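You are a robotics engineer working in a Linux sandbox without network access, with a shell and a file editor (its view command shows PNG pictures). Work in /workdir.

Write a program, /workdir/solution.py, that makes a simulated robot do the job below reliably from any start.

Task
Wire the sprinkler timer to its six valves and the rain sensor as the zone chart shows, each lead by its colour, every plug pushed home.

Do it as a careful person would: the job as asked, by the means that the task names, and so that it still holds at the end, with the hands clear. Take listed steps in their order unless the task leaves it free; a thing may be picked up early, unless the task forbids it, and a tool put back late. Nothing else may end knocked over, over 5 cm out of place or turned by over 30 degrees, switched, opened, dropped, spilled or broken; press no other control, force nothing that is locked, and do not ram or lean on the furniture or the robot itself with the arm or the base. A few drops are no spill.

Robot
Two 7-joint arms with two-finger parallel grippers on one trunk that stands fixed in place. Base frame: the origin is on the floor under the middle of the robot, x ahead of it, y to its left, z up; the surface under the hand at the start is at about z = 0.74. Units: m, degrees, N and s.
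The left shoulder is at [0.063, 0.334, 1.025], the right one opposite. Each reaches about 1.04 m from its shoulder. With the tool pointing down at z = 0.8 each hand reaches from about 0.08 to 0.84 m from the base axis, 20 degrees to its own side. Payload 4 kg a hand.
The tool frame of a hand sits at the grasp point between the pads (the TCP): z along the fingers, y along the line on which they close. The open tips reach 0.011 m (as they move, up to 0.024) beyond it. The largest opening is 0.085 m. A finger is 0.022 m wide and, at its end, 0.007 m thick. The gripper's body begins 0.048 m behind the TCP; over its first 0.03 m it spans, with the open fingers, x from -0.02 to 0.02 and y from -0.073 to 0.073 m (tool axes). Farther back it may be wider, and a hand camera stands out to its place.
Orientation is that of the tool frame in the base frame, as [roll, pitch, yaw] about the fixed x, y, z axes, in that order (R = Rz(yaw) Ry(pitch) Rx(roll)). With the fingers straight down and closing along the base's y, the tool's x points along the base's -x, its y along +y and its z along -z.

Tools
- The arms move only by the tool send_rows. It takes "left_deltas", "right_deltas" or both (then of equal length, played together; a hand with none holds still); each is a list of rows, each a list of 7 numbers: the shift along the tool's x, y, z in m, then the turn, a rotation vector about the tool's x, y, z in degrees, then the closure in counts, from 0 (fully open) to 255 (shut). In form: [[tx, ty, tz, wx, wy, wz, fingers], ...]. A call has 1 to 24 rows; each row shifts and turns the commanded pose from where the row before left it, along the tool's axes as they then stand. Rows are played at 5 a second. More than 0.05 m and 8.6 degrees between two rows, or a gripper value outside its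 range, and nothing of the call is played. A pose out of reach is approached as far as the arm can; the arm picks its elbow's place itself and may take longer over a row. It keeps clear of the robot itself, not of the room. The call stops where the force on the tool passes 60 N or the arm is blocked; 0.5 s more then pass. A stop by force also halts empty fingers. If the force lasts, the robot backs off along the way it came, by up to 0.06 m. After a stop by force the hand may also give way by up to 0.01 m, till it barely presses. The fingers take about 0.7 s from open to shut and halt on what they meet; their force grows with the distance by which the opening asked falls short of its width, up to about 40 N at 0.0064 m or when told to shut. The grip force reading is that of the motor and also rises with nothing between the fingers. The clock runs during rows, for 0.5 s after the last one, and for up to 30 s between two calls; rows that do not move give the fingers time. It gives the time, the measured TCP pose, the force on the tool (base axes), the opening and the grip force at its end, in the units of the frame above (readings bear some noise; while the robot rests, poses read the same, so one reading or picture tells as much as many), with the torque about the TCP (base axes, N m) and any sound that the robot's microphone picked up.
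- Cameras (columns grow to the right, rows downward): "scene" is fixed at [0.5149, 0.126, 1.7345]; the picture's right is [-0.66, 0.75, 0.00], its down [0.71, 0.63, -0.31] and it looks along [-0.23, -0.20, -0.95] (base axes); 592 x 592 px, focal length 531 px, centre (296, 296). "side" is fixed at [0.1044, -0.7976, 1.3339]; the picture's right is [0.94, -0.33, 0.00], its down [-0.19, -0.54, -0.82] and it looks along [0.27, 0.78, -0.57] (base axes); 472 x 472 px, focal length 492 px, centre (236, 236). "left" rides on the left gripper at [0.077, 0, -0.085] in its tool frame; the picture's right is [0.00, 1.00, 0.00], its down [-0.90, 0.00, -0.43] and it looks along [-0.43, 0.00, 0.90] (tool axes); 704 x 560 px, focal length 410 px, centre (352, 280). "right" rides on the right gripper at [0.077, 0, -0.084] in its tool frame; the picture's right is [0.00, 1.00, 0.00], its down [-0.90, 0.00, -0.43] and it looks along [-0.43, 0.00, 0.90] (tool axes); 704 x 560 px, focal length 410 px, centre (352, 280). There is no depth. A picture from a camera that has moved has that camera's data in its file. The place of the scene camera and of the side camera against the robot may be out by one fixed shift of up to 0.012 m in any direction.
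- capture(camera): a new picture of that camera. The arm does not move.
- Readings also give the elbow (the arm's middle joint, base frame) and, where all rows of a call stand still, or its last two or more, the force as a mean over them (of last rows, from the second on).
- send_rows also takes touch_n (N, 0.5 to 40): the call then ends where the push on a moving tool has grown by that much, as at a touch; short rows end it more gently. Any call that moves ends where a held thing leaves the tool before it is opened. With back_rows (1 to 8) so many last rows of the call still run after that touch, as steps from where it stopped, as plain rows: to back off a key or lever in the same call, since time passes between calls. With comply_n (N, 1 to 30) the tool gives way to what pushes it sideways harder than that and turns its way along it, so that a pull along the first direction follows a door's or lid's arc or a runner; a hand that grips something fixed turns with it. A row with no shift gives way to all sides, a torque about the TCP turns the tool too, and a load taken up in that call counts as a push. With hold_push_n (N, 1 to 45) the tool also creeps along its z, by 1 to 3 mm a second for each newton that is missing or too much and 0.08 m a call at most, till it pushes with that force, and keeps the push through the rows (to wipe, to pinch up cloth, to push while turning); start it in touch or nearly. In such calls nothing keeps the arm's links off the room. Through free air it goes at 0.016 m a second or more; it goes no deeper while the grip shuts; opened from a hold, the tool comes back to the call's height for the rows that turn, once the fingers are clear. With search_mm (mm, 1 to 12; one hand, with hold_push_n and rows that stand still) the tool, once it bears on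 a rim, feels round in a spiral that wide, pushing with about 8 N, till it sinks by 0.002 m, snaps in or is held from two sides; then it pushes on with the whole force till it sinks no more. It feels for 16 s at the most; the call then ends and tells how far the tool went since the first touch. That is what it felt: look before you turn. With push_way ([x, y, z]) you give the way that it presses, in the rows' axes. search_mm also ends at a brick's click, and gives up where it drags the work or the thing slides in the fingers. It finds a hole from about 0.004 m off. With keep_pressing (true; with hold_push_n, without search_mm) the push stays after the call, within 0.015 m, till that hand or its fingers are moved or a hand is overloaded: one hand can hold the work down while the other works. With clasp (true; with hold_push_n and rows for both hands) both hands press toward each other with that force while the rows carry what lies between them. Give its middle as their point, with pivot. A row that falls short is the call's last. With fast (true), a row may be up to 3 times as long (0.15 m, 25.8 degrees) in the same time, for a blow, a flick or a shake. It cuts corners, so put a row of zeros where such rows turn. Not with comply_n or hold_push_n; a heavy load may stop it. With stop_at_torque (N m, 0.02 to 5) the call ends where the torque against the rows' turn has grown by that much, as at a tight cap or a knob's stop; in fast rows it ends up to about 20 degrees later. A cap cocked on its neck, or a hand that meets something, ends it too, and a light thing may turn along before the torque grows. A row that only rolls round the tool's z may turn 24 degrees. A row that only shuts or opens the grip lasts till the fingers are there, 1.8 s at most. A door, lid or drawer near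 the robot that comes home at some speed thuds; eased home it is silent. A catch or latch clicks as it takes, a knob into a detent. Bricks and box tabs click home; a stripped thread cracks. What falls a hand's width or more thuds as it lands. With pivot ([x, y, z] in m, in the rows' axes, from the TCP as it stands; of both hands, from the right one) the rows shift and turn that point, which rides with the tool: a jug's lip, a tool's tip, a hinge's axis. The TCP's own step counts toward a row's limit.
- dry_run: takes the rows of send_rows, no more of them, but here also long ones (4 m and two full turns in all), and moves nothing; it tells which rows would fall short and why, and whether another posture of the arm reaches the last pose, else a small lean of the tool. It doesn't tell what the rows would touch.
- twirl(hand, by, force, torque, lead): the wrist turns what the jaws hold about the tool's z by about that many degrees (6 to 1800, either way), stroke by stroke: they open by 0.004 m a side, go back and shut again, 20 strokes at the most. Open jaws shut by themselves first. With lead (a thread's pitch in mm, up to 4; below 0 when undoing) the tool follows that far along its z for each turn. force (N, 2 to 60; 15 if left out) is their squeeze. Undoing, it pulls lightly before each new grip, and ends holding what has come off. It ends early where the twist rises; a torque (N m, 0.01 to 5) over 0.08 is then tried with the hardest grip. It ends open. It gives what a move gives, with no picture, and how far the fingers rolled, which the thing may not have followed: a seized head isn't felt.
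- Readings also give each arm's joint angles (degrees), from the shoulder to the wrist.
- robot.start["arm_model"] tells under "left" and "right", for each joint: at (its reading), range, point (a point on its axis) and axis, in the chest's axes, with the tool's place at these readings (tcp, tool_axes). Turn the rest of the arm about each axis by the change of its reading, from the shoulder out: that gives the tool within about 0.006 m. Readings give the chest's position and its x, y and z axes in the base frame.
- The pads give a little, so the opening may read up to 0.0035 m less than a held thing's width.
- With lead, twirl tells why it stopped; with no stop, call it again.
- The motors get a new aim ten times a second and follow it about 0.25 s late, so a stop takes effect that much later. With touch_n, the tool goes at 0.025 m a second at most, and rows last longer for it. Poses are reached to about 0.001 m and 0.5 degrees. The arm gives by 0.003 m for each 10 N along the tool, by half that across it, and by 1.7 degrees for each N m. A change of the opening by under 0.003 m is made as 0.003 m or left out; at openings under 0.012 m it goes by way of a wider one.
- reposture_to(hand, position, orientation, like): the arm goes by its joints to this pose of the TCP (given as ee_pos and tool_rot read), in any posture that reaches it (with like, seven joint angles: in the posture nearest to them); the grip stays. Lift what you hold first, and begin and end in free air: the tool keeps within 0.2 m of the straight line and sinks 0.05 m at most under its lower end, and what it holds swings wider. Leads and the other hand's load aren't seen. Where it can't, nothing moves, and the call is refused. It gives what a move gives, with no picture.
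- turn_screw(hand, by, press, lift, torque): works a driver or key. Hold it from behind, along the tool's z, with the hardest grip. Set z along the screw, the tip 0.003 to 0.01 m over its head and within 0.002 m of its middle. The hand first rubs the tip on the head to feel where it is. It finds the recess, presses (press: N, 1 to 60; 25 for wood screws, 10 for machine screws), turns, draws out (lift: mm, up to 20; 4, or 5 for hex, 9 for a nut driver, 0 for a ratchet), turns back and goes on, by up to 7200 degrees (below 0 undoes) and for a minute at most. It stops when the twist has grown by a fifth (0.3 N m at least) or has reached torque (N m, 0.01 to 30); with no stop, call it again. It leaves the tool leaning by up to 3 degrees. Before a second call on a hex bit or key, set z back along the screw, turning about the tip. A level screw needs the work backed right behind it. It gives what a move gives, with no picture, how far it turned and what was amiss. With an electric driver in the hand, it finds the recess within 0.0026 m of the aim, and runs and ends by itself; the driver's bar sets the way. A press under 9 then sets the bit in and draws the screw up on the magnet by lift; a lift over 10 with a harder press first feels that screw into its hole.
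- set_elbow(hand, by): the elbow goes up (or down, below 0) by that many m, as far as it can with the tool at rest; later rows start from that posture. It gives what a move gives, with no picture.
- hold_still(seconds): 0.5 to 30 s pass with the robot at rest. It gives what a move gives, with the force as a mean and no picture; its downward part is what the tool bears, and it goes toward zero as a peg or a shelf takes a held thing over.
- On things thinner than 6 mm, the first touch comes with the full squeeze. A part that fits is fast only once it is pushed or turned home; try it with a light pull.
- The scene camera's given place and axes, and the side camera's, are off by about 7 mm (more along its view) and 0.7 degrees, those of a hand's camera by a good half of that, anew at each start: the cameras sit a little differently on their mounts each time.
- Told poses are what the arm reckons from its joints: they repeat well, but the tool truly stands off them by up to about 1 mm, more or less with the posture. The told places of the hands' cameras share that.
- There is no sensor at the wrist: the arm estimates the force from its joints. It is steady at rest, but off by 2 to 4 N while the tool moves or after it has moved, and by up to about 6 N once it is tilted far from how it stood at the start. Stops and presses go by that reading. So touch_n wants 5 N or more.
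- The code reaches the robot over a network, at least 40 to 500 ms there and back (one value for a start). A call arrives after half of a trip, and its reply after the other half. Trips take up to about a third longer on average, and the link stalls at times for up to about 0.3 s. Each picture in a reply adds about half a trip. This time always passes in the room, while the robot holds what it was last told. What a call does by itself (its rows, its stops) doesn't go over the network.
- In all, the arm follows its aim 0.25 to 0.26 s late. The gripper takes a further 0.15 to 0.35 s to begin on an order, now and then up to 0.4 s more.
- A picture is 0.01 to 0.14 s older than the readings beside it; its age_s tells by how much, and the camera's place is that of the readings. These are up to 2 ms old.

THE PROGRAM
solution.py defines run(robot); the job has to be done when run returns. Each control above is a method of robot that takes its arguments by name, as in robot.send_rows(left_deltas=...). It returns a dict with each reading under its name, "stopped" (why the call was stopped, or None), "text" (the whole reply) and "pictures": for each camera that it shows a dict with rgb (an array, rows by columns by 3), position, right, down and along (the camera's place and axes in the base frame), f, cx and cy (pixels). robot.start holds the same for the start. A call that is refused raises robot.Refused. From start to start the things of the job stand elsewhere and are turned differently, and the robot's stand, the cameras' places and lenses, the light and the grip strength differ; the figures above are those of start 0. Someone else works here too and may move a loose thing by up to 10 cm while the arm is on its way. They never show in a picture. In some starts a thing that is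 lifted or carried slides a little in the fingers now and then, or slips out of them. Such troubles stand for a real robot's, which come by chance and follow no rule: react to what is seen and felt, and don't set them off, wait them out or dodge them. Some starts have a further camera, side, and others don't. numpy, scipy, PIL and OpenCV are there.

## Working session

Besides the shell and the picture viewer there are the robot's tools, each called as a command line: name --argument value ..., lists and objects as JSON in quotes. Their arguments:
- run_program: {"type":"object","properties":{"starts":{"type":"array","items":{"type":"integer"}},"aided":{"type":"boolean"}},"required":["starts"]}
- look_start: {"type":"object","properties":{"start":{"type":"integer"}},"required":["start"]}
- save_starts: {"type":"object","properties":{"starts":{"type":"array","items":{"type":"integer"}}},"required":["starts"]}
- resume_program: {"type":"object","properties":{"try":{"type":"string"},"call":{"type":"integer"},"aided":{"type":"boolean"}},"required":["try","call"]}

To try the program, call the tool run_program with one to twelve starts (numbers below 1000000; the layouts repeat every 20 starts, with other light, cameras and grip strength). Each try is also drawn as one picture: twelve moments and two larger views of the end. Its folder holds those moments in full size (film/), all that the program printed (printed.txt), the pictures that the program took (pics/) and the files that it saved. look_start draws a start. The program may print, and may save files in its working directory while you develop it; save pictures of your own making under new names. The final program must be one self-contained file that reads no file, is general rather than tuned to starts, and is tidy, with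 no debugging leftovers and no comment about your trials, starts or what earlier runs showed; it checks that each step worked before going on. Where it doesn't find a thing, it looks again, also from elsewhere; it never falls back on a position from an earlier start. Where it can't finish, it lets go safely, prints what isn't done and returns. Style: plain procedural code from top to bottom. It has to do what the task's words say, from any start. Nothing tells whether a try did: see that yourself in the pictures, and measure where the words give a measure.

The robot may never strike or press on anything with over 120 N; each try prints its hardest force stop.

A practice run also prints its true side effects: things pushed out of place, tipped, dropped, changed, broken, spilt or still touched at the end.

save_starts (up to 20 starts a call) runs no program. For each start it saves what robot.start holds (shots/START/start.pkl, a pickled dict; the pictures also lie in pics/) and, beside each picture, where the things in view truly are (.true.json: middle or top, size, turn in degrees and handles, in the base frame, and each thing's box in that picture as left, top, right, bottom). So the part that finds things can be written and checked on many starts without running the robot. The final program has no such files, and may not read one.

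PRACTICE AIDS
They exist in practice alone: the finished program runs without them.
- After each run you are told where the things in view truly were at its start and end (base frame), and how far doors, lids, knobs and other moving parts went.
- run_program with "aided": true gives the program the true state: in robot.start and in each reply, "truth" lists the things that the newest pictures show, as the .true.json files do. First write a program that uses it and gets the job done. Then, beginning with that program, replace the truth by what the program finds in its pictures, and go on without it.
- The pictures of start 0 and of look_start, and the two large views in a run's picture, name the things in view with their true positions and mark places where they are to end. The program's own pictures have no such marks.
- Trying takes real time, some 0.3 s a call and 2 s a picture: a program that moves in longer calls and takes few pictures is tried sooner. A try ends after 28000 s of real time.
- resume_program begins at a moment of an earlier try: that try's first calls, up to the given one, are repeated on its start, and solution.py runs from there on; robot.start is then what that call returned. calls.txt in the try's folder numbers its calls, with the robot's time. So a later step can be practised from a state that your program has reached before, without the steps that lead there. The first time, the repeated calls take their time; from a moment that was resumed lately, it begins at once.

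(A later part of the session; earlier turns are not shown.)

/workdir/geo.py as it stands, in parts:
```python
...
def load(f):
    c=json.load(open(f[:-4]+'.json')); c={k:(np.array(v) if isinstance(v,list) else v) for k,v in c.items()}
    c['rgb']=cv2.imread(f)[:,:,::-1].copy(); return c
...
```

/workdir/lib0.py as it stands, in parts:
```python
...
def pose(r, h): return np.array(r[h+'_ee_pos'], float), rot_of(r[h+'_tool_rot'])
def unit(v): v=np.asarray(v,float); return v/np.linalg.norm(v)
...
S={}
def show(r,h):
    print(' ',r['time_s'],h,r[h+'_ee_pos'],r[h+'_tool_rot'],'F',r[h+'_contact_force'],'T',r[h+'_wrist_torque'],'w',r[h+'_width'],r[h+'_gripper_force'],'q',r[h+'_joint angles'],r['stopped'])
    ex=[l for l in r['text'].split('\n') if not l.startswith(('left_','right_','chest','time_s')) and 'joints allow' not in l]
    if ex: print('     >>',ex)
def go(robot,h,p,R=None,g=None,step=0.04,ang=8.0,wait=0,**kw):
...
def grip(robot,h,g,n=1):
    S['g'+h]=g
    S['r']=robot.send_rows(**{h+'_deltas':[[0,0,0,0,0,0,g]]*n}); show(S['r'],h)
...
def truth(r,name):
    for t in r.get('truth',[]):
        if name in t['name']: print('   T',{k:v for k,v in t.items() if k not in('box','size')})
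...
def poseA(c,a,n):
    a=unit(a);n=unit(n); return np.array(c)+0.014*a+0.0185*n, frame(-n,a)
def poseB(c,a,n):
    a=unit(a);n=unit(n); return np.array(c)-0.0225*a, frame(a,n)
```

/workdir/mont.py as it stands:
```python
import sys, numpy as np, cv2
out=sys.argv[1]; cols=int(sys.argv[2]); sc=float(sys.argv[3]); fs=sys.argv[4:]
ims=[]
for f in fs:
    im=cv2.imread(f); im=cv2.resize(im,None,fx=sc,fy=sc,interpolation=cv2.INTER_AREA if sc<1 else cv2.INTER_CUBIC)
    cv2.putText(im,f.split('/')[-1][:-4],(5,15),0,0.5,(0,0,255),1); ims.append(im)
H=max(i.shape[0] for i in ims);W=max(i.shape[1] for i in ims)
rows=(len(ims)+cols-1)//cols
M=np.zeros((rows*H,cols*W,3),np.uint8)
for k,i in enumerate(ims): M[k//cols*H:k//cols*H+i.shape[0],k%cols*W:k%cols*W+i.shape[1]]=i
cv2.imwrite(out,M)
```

```bash
cd /workdir; cat > kin2.py <<'EOF'
def rodr(a,t):
    K=np.array([[0,-a[2],a[1]],[a[2],0,-a[0]],[-a[1],a[0],0]]); return np.eye(3)+np.sin(t)*K+(1-np.cos(t))*K@K
def model(start,h):
    m=start['arm_model'][h]; c=np.array(start['chest position'])
    ax=np.array(m['axis']); ax/=np.linalg.norm(ax,axis=1)[:,None]
    return dict(sg=1 if h=='left' else -1,at=np.radians(m['at']),lo=np.radians(np.array(m['range'])[:,0]),hi=np.radians(np.array(m['range'])[:,1]),pt=np.array(m['point'])+c,ax=ax,tcp=np.array(m['tcp'])+c,R=Rot.from_matrix(np.array(m['tool_axes']).T).as_matrix())
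def fk(m,q):
    R=np.eye(3);t=np.zeros(3);P=[];A=[]
    for i in range(7):
        p=R@m['pt'][i]+t;a=R@m['ax'][i];P.append(p);A.append(a)
        Q=rodr(a,q[i]-m['at'][i]);R=Q@R;t=Q@(t-p)+p
    return R@m['tcp']+t,R@m['R'],np.array(P),np.array(A)
def posture(m,p,R,q3=0.0):
    w=p-0.31*R[:,2]-m['pt'][1]
    q=np.array([-m['sg']*np.arctan2(w[1],w[0]),0.6,np.radians(q3),1.7,0,0.9,0])
    _,R0,P,A=fk(m,q)
    free=np.array([1,1,0,1,1,1,1.])
    for stage in range(2):
      for k in range(60):
        pp,RR,P,A=fk(m,q)
        e=np.r_[p-0.31*R[:,2]-(pp-0.31*RR[:,2]),0.3*Rot.from_matrix(R@RR.T).as_rotvec()]
        J=np.vstack([np.cross(A,pp-0.31*RR[:,2]-P).T,0.3*A.T])*free
        if np.linalg.norm(e)<1e-4: break
        dq=J.T@np.linalg.solve(J@J.T+1e-5*np.eye(6),e); q=q+dq*min(1,0.3/np.abs(dq).max())
    if q[5]<0: q[4]+=np.pi;q[5]*=-1;q[6]+=np.pi
    q=(q+np.pi)%(2*np.pi)-np.pi
    return np.degrees(q)
def swing(robot,h,p,R,q3=0):
    q=posture(model(S['start'],h),np.array(p),R,q3); print('  like',q.round())
    S['r']=robot.reposture_to(hand=h,position=[float(v) for v in p],orientation=Rot.from_matrix(R).as_euler('xyz',degrees=True).tolist(),like=q.tolist())
    show(S['r'],h); print('      err',(pose(S['r'],h)[0]-p)*1000)
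EOF
cat > e3.py <<'EOF'
def run(robot):
    S['r']=S['start']=robot.start
    Z=np.array([0,0,1.])
    c=np.array([0.405,0.138,0.7555])
    p,R=poseA(c,[0,-1,0],Z)
    H=np.array([0.44,0.12,1.10]); a=unit([0,1,-1]); n=unit([0,1,1])
    pb,Rb=poseB(H,a,n)
    swing(robot,'left',p+0.1*Z,R)
    swing(robot,'right',pb-[0,0.25,0.05],Rb)
    go(robot,'left',p+0.02*Z,R,g=175,wait=1)
    go(robot,'left',p,R,step=0.007,wait=1)
    grip(robot,'left',255)
    go(robot,'left',p+[0.02,0.02,0.31],R,step=0.02); r=robot.capture(camera='scene'); truth(r,'red plug')
    swing(robot,'left',*poseA(H,a,n)); r=robot.capture(camera='left'); truth(r,'red plug')
    go(robot,'right',pb-0.03*a+0.015*n,Rb,g=140,wait=1); robot.capture(camera='right')
    go(robot,'right',pb,Rb,step=0.01,wait=1); robot.capture(camera='right'); robot.capture(camera='left'); robot.capture(camera='side')
    grip(robot,'right',255); show(S['r'],'left')
    grip(robot,'left',175); r=robot.capture(camera='right'); truth(r,'red plug')
    go(robot,'left',poseA(H,a,n)[0]+0.05*n+0.03*a,step=0.02); r=robot.capture(camera='right'); truth(r,'red plug')
    robot.capture(camera='left')
EOF
cat lib0.py kin2.py e3.py > solution.py
```

```text
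(no output)
```

run_program --starts '[0]' --aided true

```text
start 0: the program ran to its end; ended at 50 s after 21 calls; force stops 0; side effects: sz red lead b is still touched; picture: runs/005_start0/film.png
truly, at the start (base frame, m): orange lead middle [0.365, -0.431, 0.752]; orange plug middle [0.342, -0.331, 0.755], turned -159.0 degrees; orange plug middle [0.378, -0.33, 0.755], turned -51.0 degrees; yellow lead middle [0.319, 0.238, 0.752]; yellow plug middle [0.301, 0.138, 0.755], turned -106.0 degrees; yellow plug middle [0.337, 0.138, 0.755], turned -66.0 degrees; red lead middle [0.387, 0.239, 0.752]; red plug middle [0.369, 0.138, 0.755], turned -49.0 degrees; red plug middle [0.405, 0.138, 0.755], turned -82.0 degrees; white lead middle [0.454, 0.239, 0.752]; white plug middle [0.437, 0.138, 0.755], turned -72.0 degrees; white plug middle [0.473, 0.139, 0.755], turned -30.0 degrees; green lead middle [0.433, -0.427, 0.752]; green plug middle [0.41, -0.328, 0.755], turned -74.0 degrees; green plug middle [0.446, -0.326, 0.755], turned 5.0 degrees; blue lead middle [0.523, 0.239, 0.752]
truly, at the end (base frame, m): orange lead middle [0.365, -0.431, 0.752]; orange plug middle [0.342, -0.331, 0.755], turned -159.0 degrees; orange plug middle [0.378, -0.33, 0.755], turned -51.0 degrees; yellow lead middle [0.319, 0.238, 0.752]; yellow plug middle [0.301, 0.138, 0.755], turned -82.0 degrees; yellow plug middle [0.337, 0.137, 0.755], turned 94.0 degrees; red lead middle [0.429, 0.062, 0.987]; red plug middle [0.442, 0.056, 0.807], turned -84.0 degrees; red plug middle [0.441, 0.119, 1.1], turned 90.0 degrees; white lead middle [0.455, 0.239, 0.752]; white plug middle [0.439, 0.139, 0.755], turned -81.0 degrees; white plug middle [0.473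, 0.139, 0.755], turned 32.0 degrees; green lead middle [0.433, -0.427, 0.752]; green plug middle [0.41, -0.328, 0.755], turned -74.0 degrees; green plug middle [0.446, -0.326, 0.755], turned 5.0 degrees; blue lead middle [0.523, 0.239, 0.752]
w 0.0131 39.5 q [31.7, 37.0, 1.1, 114.7, -0.7, 28.4, 59.9] None
  28.3 left [0.4265, 0.1445, 1.0834] [179.9, -0.2, -90.1] F [0.7, 1.4, -1.8] T [-0.38, 0.22, -0.12] w 0.0131 39.8 q [26.2, 13.6, -0.3, 83.9, -0.2, 82.5, 63.5] None
      err [ 1.5  0.5 -0.6]
   T {'name': 'red plug', 'centre': [0.399, 0.232, 0.77], 'yaw': 122.0, 'tilt': 15, 'foot_top_z': [0.747, 0.793]}
   T {'name': 'red plug', 'centre': [0.426, 0.159, 1.064], 'yaw': 61.0, 'tilt': 90, 'foot_top_z': [1.057, 1.07]}
  like [ -5.  12.   0.  99. -46.  78. -71.]
  36.8 left [0.4397, 0.1434, 1.1035] [179.9, 44.8, 89.6] F [-0.3, 0.8, -1.8] T [-0.14, 0.11, 0.11] w 0.0131 39.7 q [-4.4, 12.1, 0.6, 99.0, -45.8, 78.7, -71.2] None
      err [-0.3    0.419  0.318]
   T {'name': 'red plug', 'centre': [0.451, 0.052, 0.809], 'yaw': -82.0, 'tilt': 4, 'foot_top_z': [0.787, 0.832]}
   T {'name': 'red plug', 'centre': [0.439, 0.119, 1.101], 'yaw': 89.0, 'tilt': 46, 'foot_top_z': [1.081, 1.12]}
  39.7 right [0.4401, 0.0942, 1.1468] [179.8, -44.8, 89.9] F [-1.7, -0.5, 0.0] T [-0.02, -0.08, -0.06] w 0.0389 0.1 q [21.0, 17.4, -10.3, 84.0, -40.6, 59.9, 74.7] None
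      err [ 0.1     0.7165 -0.9297]
  42.1 right [0.4405, 0.1036, 1.1161] [-180.0, -45.1, 90.2] F [-1.4, -1.1, 0.9] T [-0.04, -0.14, -0.11] w 0.0389 0.1 q [21.1, 19.4, -11.4, 87.2, -42.3, 55.6, 78.2] None
      err [ 0.5    -0.4901  0.1901]
  45.5 right [0.4396, 0.1037, 1.1164] [-179.9, -45.1, 90.2] F [-3.6, -1.2, 1.5] T [-0.08, -0.06, -0.09] w 0.0131 39.9 q [21.1, 19.4, -11.4, 87.2, -42.3, 55.7, 78.1] None
  45.5 left [0.4408, 0.1432, 1.1034] [179.9, 44.8, 89.8] F [2.1, 1.2, -1.0] T [-0.05, 0.11, 0.24] w 0.0131 40.0 q [-4.4, 12.1, 0.6, 99.0, -45.8, 78.6, -71.3] None
  46.9 left [0.4395, 0.1426, 1.1036] [179.8, 44.8, 89.8] F [-0.4, 0.4, -0.2] T [0.06, 0.13, 0.06] w 0.0269 0.0 q [-4.3, 12.0, 0.6, 99.1, -45.9, 78.5, -71.3] None
   T {'name': 'red plug', 'centre': [0.442, 0.056, 0.807], 'yaw': -84.0, 'tilt': 3, 'foot_top_z': [0.784, 0.829]}
   T {'name': 'red plug', 'centre': [0.441, 0.119, 1.1], 'yaw': 90.0, 'tilt': 46, 'foot_top_z': [1.08, 1.12]}
  48.8 left [0.4408, 0.2, 1.1172] [-179.9, 45.1, 90.1] F [0.8, -0.8, -0.4] T [0.19, 0.18, -0.17] w 0.0269 0.0 q [-10.3, 12.7, 3.8, 95.8, -44.3, 86.7, -67.0] None
      err [ 0.8     0.4505 -0.1241]
   T {'name': 'red plug', 'centre': [0.442, 0.056, 0.807], 'yaw': -84.0, 'tilt': 3, 'foot_top_z': [0.784, 0.829]}
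   T {'name': 'red plug', 'centre': [0.441, 0.119, 1.1], 'yaw': 90.0, 'tilt': 46, 'foot_top_z': [1.08, 1.12]}
```

```bash
cd /workdir; D=$(ls -d runs/* | tail -1); cut -c1-220 $D/printed.txt | head -28; python3 mont.py tmp/a.png 3 0.85 $(ls $D/pics/*.png | grep -v 000_ | tail -9)
```

```text
  like [ 31.  25.   0. 110.  -0.  45.  59.]
  4.5 left [0.4046, 0.1243, 0.874] [179.9, 0.0, -90.1] F [1.4, 0.2, -0.5] T [0.08, 0.29, 0.01] w 0.0851 0.0 q [31.9, 25.2, 1.8, 109.7, -1.1, 45.3, 60.6] None
      err [-0.4  0.3  0. ]
  like [ -5.  14.   0. 104. -47.  74. 114.]
  18.9 right [0.4401, -0.1463, 1.0662] [-179.7, -45.1, 89.5] F [-1.5, -1.5, 1.3] T [-0.04, -0.17, -0.12] w 0.0851 0.1 q [-5.5, 14.3, -0.1, 103.8, -47.1, 74.1, 113.7] None
      err [ 0.1    -0.3901  0.2901]
  21.1 left [0.4053, 0.1246, 0.7934] [-179.9, -0.3, -89.7] F [0.1, 2.2, 0.0] T [-0.2, 0.3, -0.12] w 0.0271 0.2 q [31.0, 34.4, 0.8, 114.4, -1.2, 30.9, 60.4] None
      err [ 0.3  0.6 -0.6]
  22.7 left [0.4047, 0.1237, 0.7744] [-179.9, 0.3, -90.1] F [2.3, 0.8, 0.0] T [0.05, 0.6, 0.07] w 0.0271 0.1 q [31.7, 37.0, 1.1, 114.7, -0.7, 28.4, 59.8] None
      err [-0.3 -0.3  0.4]
  24.3 left [0.4048, 0.1236, 0.7747] [-179.9, 0.3, -90.1] F [2.2, 0.7, 0.1] T [0.04, 0.61, 0.05] w 0.0131 39.5 q [31.7, 37.0, 1.1, 114.7, -0.7, 28.4, 59.9] None
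  28.3 left [0.4265, 0.1445, 1.0834] [179.9, -0.2, -90.1] F [0.7, 1.4, -1.8] T [-0.38, 0.22, -0.12] w 0.0131 39.8 q [26.2, 13.6, -0.3, 83.9, -0.2, 82.5, 63.5] None
      err [ 1.5  0.5 -0.6]
   T {'name': 'red plug', 'centre': [0.399, 0.232, 0.77], 'yaw': 122.0, 'tilt': 15, 'foot_top_z': [0.747, 0.793]}
   T {'name': 'red plug', 'centre': [0.426, 0.159, 1.064], 'yaw': 61.0, 'tilt': 90, 'foot_top_z': [1.057, 1.07]}
  like [ -5.  12.   0.  99. -46.  78. -71.]
  36.8 left [0.4397, 0.1434, 1.1035] [179.9, 44.8, 89.6] F [-0.3, 0.8, -1.8] T [-0.14, 0.11, 0.11] w 0.0131 39.7 q [-4.4, 12.1, 0.6, 99.0, -45.8, 78.7, -71.2] None
      err [-0.3    0.419  0.318]
   T {'name': 'red plug', 'centre': [0.451, 0.052, 0.809], 'yaw': -82.0, 'tilt': 4, 'foot_top_z': [0.787, 0.832]}
   T {'name': 'red plug', 'centre': [0.439, 0.119, 1.101], 'yaw': 89.0, 'tilt': 46, 'foot_top_z': [1.081, 1.12]}
  39.7 right [0.4401, 0.0942, 1.1468] [179.8, -44.8, 89.9] F [-1.7, -0.5, 0.0] T [-0.02, -0.08, -0.06] w 0.0389 0.1 q [21.0, 17.4, -10.3, 84.0, -40.6, 59.9, 74.7] None
      err [ 0.1     0.7165 -0.9297]
  42.1 right [0.4405, 0.1036, 1.1161] [-180.0, -45.1, 90.2] F [-1.4, -1.1, 0.9] T [-0.04, -0.14, -0.11] w 0.0389 0.1 q [21.1, 19.4, -11.4, 87.2, -42.3, 55.6, 78.2] None
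      err [ 0.5    -0.4901  0.1901]
  45.5 right [0.4396, 0.1037, 1.1164] [-179.9, -45.1, 90.2] F [-3.6, -1.2, 1.5] T [-0.08, -0.06, -0.09] w 0.0131 39.9 q [21.1, 19.4, -11.4, 87.2, -42.3, 55.7, 78.1] None
  45.5 left [0.4408, 0.1432, 1.1034] [179.9, 44.8, 89.8] F [2.1, 1.2, -1.0] T [-0.05, 0.11, 0.24] w 0.0131 40.0 q [-4.4, 12.1, 0.6, 99.0, -45.8, 78.6, -71.3] None
  46.9 left [0.4395, 0.1426, 1.1036] [179.8, 44.8, 89.8] F [-0.4, 0.4, -0.2] T [0.06, 0.13, 0.06] w 0.0269 0.0 q [-4.3, 12.0, 0.6, 99.1, -45.9, 78.5, -71.3] None
   T {'name': 'red plug', 'centre': [0.442, 0.056, 0.807], 'yaw': -84.0, 'tilt': 3, 'foot_top_z': [0.784, 0.829]}
```

View /workdir/tmp/a.png

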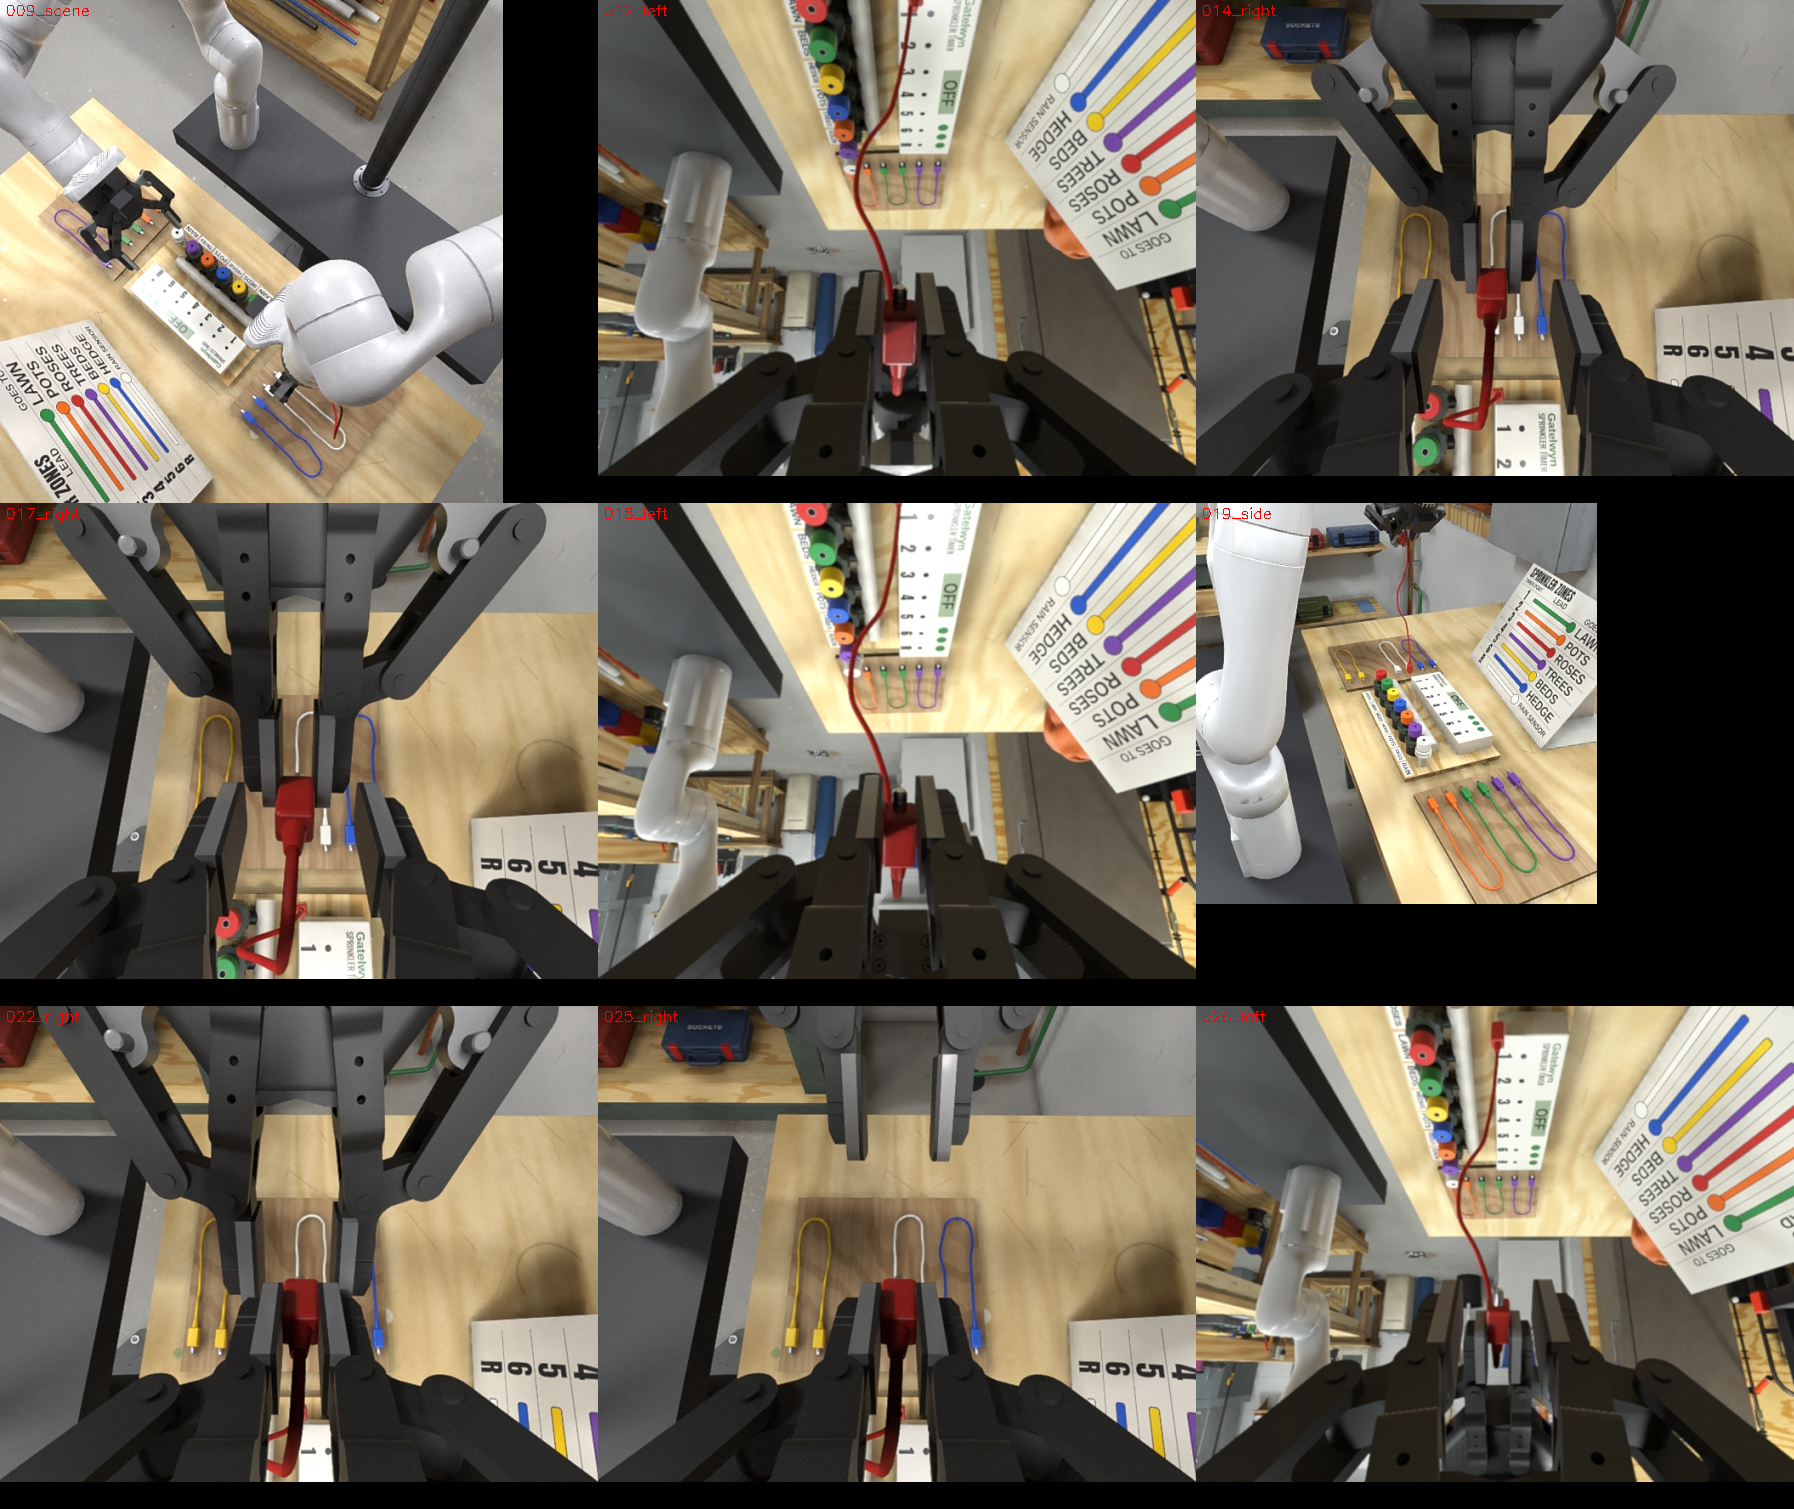

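```bash
cd /workdir; cat >> lib0.py <<'EOF'
def tplug(r,name):
    return [t for t in r.get('truth',[]) if t['name']==name+' plug']
EOF
cat > e4.py <<'EOF'
def run(robot):
    S['r']=S['start']=robot.start
    S['start']=dict(robot.start,arm_model=AM)
    S['gleft']=175;S['gright']=255
    Z=np.array([0,0,1.])
    a=unit([0,1,-1]); n=unit([0,1,1])
    go(robot,'left',[0.44,0.42,1.10])
    go(robot,'right',*poseB([0.39,0.25,1.12],a,n),step=0.015,wait=3); r=robot.capture(camera='scene'); truth(r,'red plug')
    go(robot,'right',*poseB([0.39,0.25,1.06],a,n),step=0.01); truth(S['r'],'red plug')
    go(robot,'right',*poseB([0.39,0.12,0.96],a,n),step=0.015); r=robot.capture(camera='right'); truth(r,'red plug')
    go(robot,'right',*poseB([0.39,0.00,0.90],a,n),step=0.015); r=robot.capture(camera='right'); truth(r,'red plug')
    r=robot.capture(camera='side')
    c=np.array(min(tplug(r,'red'),key=lambda t:t['centre'][2])['centre'])
    p,R=poseA(c,[0,1,0],Z)
    swing(robot,'left',p+0.08*Z,R); r=robot.capture(camera='left'); truth(r,'red')
EOF
python3 -c "
import pickle; print('AM=',pickle.load(open('shots/0/start.pkl','rb'))['arm_model'])" > am0.py
cat lib0.py kin2.py am0.py e4.py > solution.py
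```

```text
(no output)
```

resume_program --try "runs/005_start0" --call 21 --aided true

```text
start 0: the program ran to its end; ended at 70 s after 11 calls; force stops 0; side effects: sz red lead b is still touched; picture: runs/006_start0/film.png
truly, at the start (base frame, m): orange lead middle [0.365, -0.431, 0.752]; orange plug middle [0.342, -0.331, 0.755], turned -159.0 degrees; orange plug middle [0.378, -0.33, 0.755], turned -51.0 degrees; yellow lead middle [0.319, 0.238, 0.752]; yellow plug middle [0.301, 0.138, 0.755], turned -106.0 degrees; yellow plug middle [0.337, 0.138, 0.755], turned -66.0 degrees; red lead middle [0.387, 0.239, 0.752]; red plug middle [0.369, 0.138, 0.755], turned -49.0 degrees; red plug middle [0.405, 0.138, 0.755], turned -82.0 degrees; white lead middle [0.454, 0.239, 0.752]; white plug middle [0.437, 0.138, 0.755], turned -72.0 degrees; white plug middle [0.473, 0.139, 0.755], turned -30.0 degrees; green lead middle [0.433, -0.427, 0.752]; green plug middle [0.41, -0.328, 0.755], turned -74.0 degrees; green plug middle [0.446, -0.326, 0.755], turned 5.0 degrees; blue lead middle [0.523, 0.239, 0.752]
truly, at the end (base frame, m): orange lead middle [0.365, -0.431, 0.752]; orange plug middle [0.342, -0.331, 0.755], turned -159.0 degrees; orange plug middle [0.378, -0.33, 0.755], turned -51.0 degrees; yellow lead middle [0.319, 0.238, 0.752]; yellow plug middle [0.301, 0.138, 0.755], turned -98.0 degrees; yellow plug middle [0.337, 0.137, 0.755], turned 77.0 degrees; red lead middle [0.397, 0.006, 0.837]; red plug middle [0.424, 0.143, 0.758], turned -86.0 degrees; red plug middle [0.39, 0.0, 0.901], turned 90.0 degrees; white lead middle [0.455, 0.239, 0.752]; white plug middle [0.439, 0.139, 0.755], turned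 -84.0 degrees; white plug middle [0.473, 0.139, 0.755], turned -14.0 degrees; green lead middle [0.433, -0.427, 0.752]; green plug middle [0.41, -0.328, 0.755], turned -74.0 degrees; green plug middle [0.446, -0.326, 0.755], turned 5.0 degrees; blue lead middle [0.523, 0.239, 0.752]
 [-1.0, -1.7, -0.4] T [0.37, -0.1, 0.27] w 0.0269 0.0 q [-31.5, 26.4, 12.5, 79.4, -37.8, 107.1, -46.3] None
      err [-0.8  0.3  0.3]
  55.3 right [0.3901, 0.2345, 1.1356] [180.0, -45.1, 90.2] F [-1.4, -2.4, 3.0] T [-0.14, -0.08, -0.07] w 0.0131 39.7 q [39.0, 24.3, -11.2, 76.3, -32.6, 48.9, 57.3] None
      err [ 0.1     0.4099 -0.3099]
   T {'name': 'red plug', 'centre': [0.388, 0.198, 0.824], 'yaw': -84.0, 'tilt': 4, 'foot_top_z': [0.802, 0.847]}
   T {'name': 'red plug', 'centre': [0.39, 0.249, 1.119], 'yaw': 90.0, 'tilt': 46, 'foot_top_z': [1.1, 1.139]}
  57.8 right [0.3893, 0.2343, 1.0758] [179.9, -45.1, 89.7] F [-0.5, -0.4, 1.0] T [-0.15, -0.05, 0.06] w 0.0131 40.1 q [38.1, 26.3, -12.5, 84.6, -37.2, 39.9, 64.8] None
      err [-0.7     0.2099 -0.1099]
   T {'name': 'red plug', 'centre': [0.394, 0.187, 0.771], 'yaw': -83.0, 'tilt': 5, 'foot_top_z': [0.748, 0.793]}
   T {'name': 'red plug', 'centre': [0.389, 0.249, 1.06], 'yaw': 89.0, 'tilt': 46, 'foot_top_z': [1.04, 1.08]}
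  60.8 right [0.391, 0.1027, 0.976] [-179.7, -44.9, 89.8] F [-0.3, -1.5, 0.8] T [0.07, 0.18, 0.1] w 0.0131 40.1 q [15.2, 25.6, -23.8, 109.4, -55.9, 31.7, 100.5] None
      err [ 1.     -1.3901  0.0901]
   T {'name': 'red plug', 'centre': [0.392, 0.162, 0.76], 'yaw': 0.0, 'tilt': 63, 'foot_top_z': [0.745, 0.776]}
   T {'name': 'red plug', 'centre': [0.391, 0.118, 0.96], 'yaw': 90.0, 'tilt': 45, 'foot_top_z': [0.94, 0.98]}
  64.1 right [0.3901, -0.0156, 0.9167] [179.8, -44.7, 90.2] F [-0.2, -0.1, 1.5] T [-0.25, 0.05, 0.06] w 0.0129 40.1 q [-4.9, 28.6, -28.1, 122.6, -64.1, 32.4, 127.6] None
      err [0.1    0.3099 0.7901]
   T {'name': 'red plug', 'centre': [0.424, 0.143, 0.758], 'yaw': -86.0, 'tilt': 76, 'foot_top_z': [0.747, 0.77]}
   T {'name': 'red plug', 'centre': [0.39, -0.001, 0.901], 'yaw': 90.0, 'tilt': 45, 'foot_top_z': [0.881, 0.921]}
  like [  25.   27.    0.  111.   -0.   42. -115.]
  69.6 left [0.4235, 0.1575, 0.856] [179.9, -0.1, 90.0] F [0.7, 1.5, -0.1] T [-0.09, 0.42, 0.05] w 0.0269 0.1 q [25.8, 27.1, 0.7, 111.0, -0.3, 41.8, -115.0] None
      err [-0.5  0.5 -0.5]
   T {'name': 'red lead', 'centre': [0.397, 0.006, 0.837], 'corners': [[0.425, 0.124, 0.763], [0.425, 0.124, 0.763], [0.371, -0.038, 0.834], [0.395, -0.061, 0.878]], 'top_z': 0.926}
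   T {'name': 'red plug', 'centre': [0.424, 0.143, 0.758], 'yaw': -86.0, 'tilt': 76, 'foot_top_z': [0.747, 0.77]}
   T {'name': 'red plug', 'centre': [0.39, -0.001, 0.901], 'yaw': 90.0, 'tilt': 45, 'foot_top_z': [0.881, 0.921]}
```

```bash
cd /workdir; D=$(ls -d runs/* | tail -1); cut -c1-220 $D/printed.txt | head -28; python3 mont.py tmp/a.png 3 0.85 $(ls $D/pics/*.png | grep -v 000_ | tail -5)
```

```text
  51.9 left [0.4392, 0.4203, 1.1003] [-179.9, 45.2, 90.0] F [-1.0, -1.7, -0.4] T [0.37, -0.1, 0.27] w 0.0269 0.0 q [-31.5, 26.4, 12.5, 79.4, -37.8, 107.1, -46.3] None
      err [-0.8  0.3  0.3]
  55.3 right [0.3901, 0.2345, 1.1356] [180.0, -45.1, 90.2] F [-1.4, -2.4, 3.0] T [-0.14, -0.08, -0.07] w 0.0131 39.7 q [39.0, 24.3, -11.2, 76.3, -32.6, 48.9, 57.3] None
      err [ 0.1     0.4099 -0.3099]
   T {'name': 'red plug', 'centre': [0.388, 0.198, 0.824], 'yaw': -84.0, 'tilt': 4, 'foot_top_z': [0.802, 0.847]}
   T {'name': 'red plug', 'centre': [0.39, 0.249, 1.119], 'yaw': 90.0, 'tilt': 46, 'foot_top_z': [1.1, 1.139]}
  57.8 right [0.3893, 0.2343, 1.0758] [179.9, -45.1, 89.7] F [-0.5, -0.4, 1.0] T [-0.15, -0.05, 0.06] w 0.0131 40.1 q [38.1, 26.3, -12.5, 84.6, -37.2, 39.9, 64.8] None
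      err [-0.7     0.2099 -0.1099]
   T {'name': 'red plug', 'centre': [0.394, 0.187, 0.771], 'yaw': -83.0, 'tilt': 5, 'foot_top_z': [0.748, 0.793]}
   T {'name': 'red plug', 'centre': [0.389, 0.249, 1.06], 'yaw': 89.0, 'tilt': 46, 'foot_top_z': [1.04, 1.08]}
  60.8 right [0.391, 0.1027, 0.976] [-179.7, -44.9, 89.8] F [-0.3, -1.5, 0.8] T [0.07, 0.18, 0.1] w 0.0131 40.1 q [15.2, 25.6, -23.8, 109.4, -55.9, 31.7, 100.5] None
      err [ 1.     -1.3901  0.0901]
   T {'name': 'red plug', 'centre': [0.392, 0.162, 0.76], 'yaw': 0.0, 'tilt': 63, 'foot_top_z': [0.745, 0.776]}
   T {'name': 'red plug', 'centre': [0.391, 0.118, 0.96], 'yaw': 90.0, 'tilt': 45, 'foot_top_z': [0.94, 0.98]}
  64.1 right [0.3901, -0.0156, 0.9167] [179.8, -44.7, 90.2] F [-0.2, -0.1, 1.5] T [-0.25, 0.05, 0.06] w 0.0129 40.1 q [-4.9, 28.6, -28.1, 122.6, -64.1, 32.4, 127.6] None
      err [0.1    0.3099 0.7901]
   T {'name': 'red plug', 'centre': [0.424, 0.143, 0.758], 'yaw': -86.0, 'tilt': 76, 'foot_top_z': [0.747, 0.77]}
   T {'name': 'red plug', 'centre': [0.39, -0.001, 0.901], 'yaw': 90.0, 'tilt': 45, 'foot_top_z': [0.881, 0.921]}
  like [  25.   27.    0.  111.   -0.   42. -115.]
  69.6 left [0.4235, 0.1575, 0.856] [179.9, -0.1, 90.0] F [0.7, 1.5, -0.1] T [-0.09, 0.42, 0.05] w 0.0269 0.1 q [25.8, 27.1, 0.7, 111.0, -0.3, 41.8, -115.0] None
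      err [-0.5  0.5 -0.5]
   T {'name': 'red lead', 'centre': [0.397, 0.006, 0.837], 'corners': [[0.425, 0.124, 0.763], [0.425, 0.124, 0.763], [0.371, -0.038, 0.834], [0.395, -0.061, 0.878]], 'top_z': 0.926}
   T {'name': 'red plug', 'centre': [0.424, 0.143, 0.758], 'yaw': -86.0, 'tilt': 76, 'foot_top_z': [0.747, 0.77]}
   T {'name': 'red plug', 'centre': [0.39, -0.001, 0.901], 'yaw': 90.0, 'tilt': 45, 'foot_top_z': [0.881, 0.921]}
```

View /workdir/tmp/a.png

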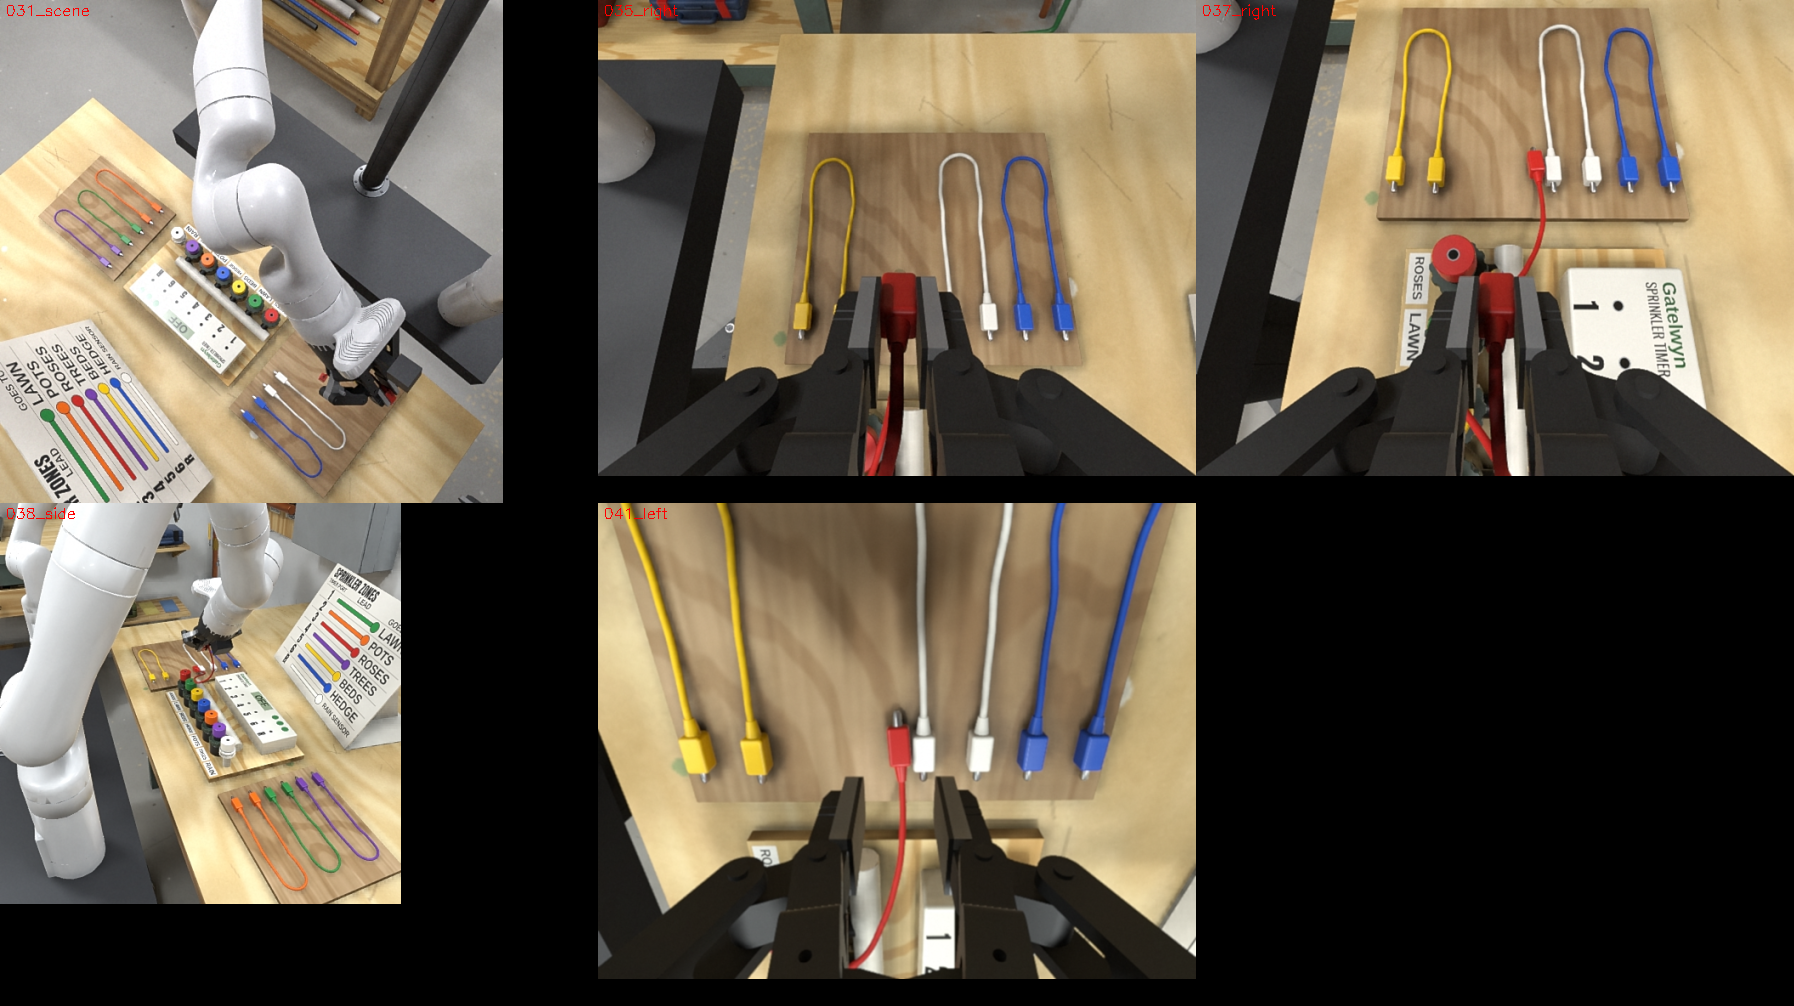

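```bash
cd /workdir; cat > e5.py <<'EOF'
def run(robot):
    S['r']=S['start']=robot.start
    S['start']=dict(robot.start,arm_model=AM)
    S['gleft']=175;S['gright']=255
    Z=np.array([0,0,1.])
    go(robot,'left',[0.42,0.3,1.0])
    s=np.array([0.4727,-0.0553,0.7857])
    X=[1,0,0]
    go(robot,'right',*poseB(s+0.10*Z,-Z,X),step=0.02)
    for off in ([0.006,0,0],[0,0.003,0],[0,0.0015,0],[0,0,0]):
        print('OFFSET',off)
        go(robot,'right',*poseB(s+off+0.030*Z,-Z,X),step=0.015,wait=1); r=robot.capture(camera='right'); truth(r,'red plug')
        r=go(robot,'right',*poseB(s+off+0.008*Z,-Z,X),step=0.002,touch_n=6); truth(r,'red plug')
        for k in range(4):
            r=robot.send_rows(right_deltas=[[0,0,0.002,0,0,0,255]]); S['r']=r; show(r,'right')
        r=robot.capture(camera='right'); truth(r,'red plug')
        for k in range(5):
            r=robot.send_rows(right_deltas=[[0,0,-0.004,0,0,0,255]]); S['r']=r; show(r,'right')
EOF
cat lib0.py kin2.py am0.py e5.py > solution.py
```

```text
(no output)
```

resume_program --try "runs/006_start0" --call 32 --aided true

```text
start 0: the program ran to its end; ended at 134 s after 54 calls; force stops 0; side effects: sz red lead b is still touched; picture: runs/007_start0/film.png
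truly, at the start (base frame, m): orange lead middle [0.365, -0.431, 0.752]; orange plug middle [0.342, -0.331, 0.755], turned -159.0 degrees; orange plug middle [0.378, -0.33, 0.755], turned -51.0 degrees; yellow lead middle [0.319, 0.238, 0.752]; yellow plug middle [0.301, 0.138, 0.755], turned -106.0 degrees; yellow plug middle [0.337, 0.138, 0.755], turned -66.0 degrees; red lead middle [0.387, 0.239, 0.752]; red plug middle [0.369, 0.138, 0.755], turned -49.0 degrees; red plug middle [0.405, 0.138, 0.755], turned -82.0 degrees; white lead middle [0.454, 0.239, 0.752]; white plug middle [0.437, 0.138, 0.755], turned -72.0 degrees; white plug middle [0.473, 0.139, 0.755], turned -30.0 degrees; green lead middle [0.433, -0.427, 0.752]; green plug middle [0.41, -0.328, 0.755], turned -74.0 degrees; green plug middle [0.446, -0.326, 0.755], turned 5.0 degrees; blue lead middle [0.523, 0.239, 0.752]
truly, at the end (base frame, m): orange lead middle [0.365, -0.431, 0.752]; orange plug middle [0.342, -0.331, 0.755], turned -159.0 degrees; orange plug middle [0.378, -0.33, 0.755], turned -51.0 degrees; yellow lead middle [0.319, 0.238, 0.752]; yellow plug middle [0.301, 0.138, 0.755], turned -65.0 degrees; yellow plug middle [0.337, 0.137, 0.755], turned 81.0 degrees; red lead middle [0.396, 0.003, 0.826]; red plug middle [0.423, 0.121, 0.758], turned -94.0 degrees; red plug middle [0.472, -0.055, 0.82], turned 0.0 degrees; white lead middle [0.455, 0.239, 0.752]; white plug middle [0.439, 0.139, 0.755], turned 153.0 degrees; white plug middle [0.473, 0.139, 0.755], turned -1.0 degrees; green lead middle [0.433, -0.427, 0.752]; green plug middle [0.41, -0.328, 0.755], turned -74.0 degrees; green plug middle [0.446, -0.326, 0.755], turned 5.0 degrees; blue lead middle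 [0.523, 0.239, 0.752]
6], 'yaw': 0.0, 'tilt': 1, 'foot_top_z': [0.794, 0.838]}
  122.1 right [0.472, -0.0557, 0.8293] [179.6, 0.0, 0.0] F [-1.6, -2.3, 0.3] T [0.1, 0.26, 0.07] w 0.0129 39.6 q [58.6, 44.0, 41.0, 94.7, -33.5, 54.5, -5.4] stopped in row 7 (right hand): the force on the tool changed by as much as was asked; the commanded pose now lies on the row's line, as far along as the tool got
     >> ["stopped in row 7 (right hand): the force on the tool changed by as much as was asked; the commanded pose now lies on the row's line, as far along as the tool got"]
      err [-0.7 -0.4 13.1]
   T {'name': 'red plug', 'centre': [0.423, 0.121, 0.758], 'yaw': -95.0, 'tilt': 77, 'foot_top_z': [0.747, 0.77]}
   T {'name': 'red plug', 'centre': [0.471, -0.056, 0.807], 'yaw': 0.0, 'tilt': 1, 'foot_top_z': [0.786, 0.829]}
  123.1 right [0.472, -0.0557, 0.8293] [179.6, 0.0, 0.0] F [-2.6, -2.9, 3.4] T [0.06, 0.3, 0.08] w 0.0129 40.0 q [58.5, 44.0, 41.0, 94.7, -33.5, 54.5, -5.4] None
  124.2 right [0.4721, -0.0557, 0.8292] [179.6, 0.0, 0.0] F [-3.5, -3.5, 7.2] T [0.04, 0.33, 0.07] w 0.0129 39.5 q [58.5, 44.0, 40.9, 94.6, -33.5, 54.5, -5.4] None
  125.2 right [0.4722, -0.056, 0.8282] [179.6, 0.1, 0.0] F [-3.9, -3.7, 9.4] T [-0.03, 0.41, 0.1] w 0.0129 39.9 q [58.4, 44.1, 40.9, 94.7, -33.6, 54.4, -5.4] None
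  126.3 right [0.4722, -0.056, 0.8264] [179.6, 0.1, 0.0] F [-4.6, -3.6, 9.1] T [-0.05, 0.28, 0.1] w 0.0129 39.5 q [58.4, 44.3, 40.7, 94.7, -33.7, 54.2, -5.3] None
   T {'name': 'red plug', 'centre': [0.423, 0.121, 0.758], 'yaw': -95.0, 'tilt': 77, 'foot_top_z': [0.747, 0.77]}
   T {'name': 'red plug', 'centre': [0.471, -0.056, 0.805], 'yaw': 0.0, 'tilt': 1, 'foot_top_z': [0.783, 0.827]}
  127.9 right [0.4722, -0.056, 0.8264] [179.5, 0.0, 0.0] F [-2.8, -2.3, 1.4] T [0.0, 0.19, 0.11] w 0.0129 40.4 q [58.4, 44.3, 40.7, 94.8, -33.6, 54.1, -5.4] None
  128.9 right [0.4721, -0.056, 0.8265] [179.5, 0.0, 0.0] F [-1.3, -1.3, -8.2] T [0.06, 0.12, 0.1] w 0.0129 40.1 q [58.4, 44.2, 40.7, 94.9, -33.6, 54.0, -5.4] None
  130.7 right [0.4721, -0.056, 0.8333] [179.7, -0.2, 0.0] F [-0.9, -1.5, 1.8] T [0.28, 0.16, 0.1] w 0.0129 40.0 q [58.6, 43.4, 41.0, 94.8, -33.2, 54.6, -5.6] None
  132.6 right [0.473, -0.0552, 0.8375] [179.7, -0.2, 0.0] F [1.1, -1.1, 1.4] T [0.19, 0.22, -0.01] w 0.0129 39.8 q [58.7, 43.2, 41.2, 94.3, -32.8, 55.2, -6.0] None
  133.7 right [0.4724, -0.0551, 0.8423] [179.7, -0.2, 0.0] F [-0.6, -0.5, 0.5] T [0.04, 0.02, 0.02] w 0.0129 39.6 q [58.8, 42.7, 41.4, 94.2, -32.5, 55.7, -6.2] None
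```

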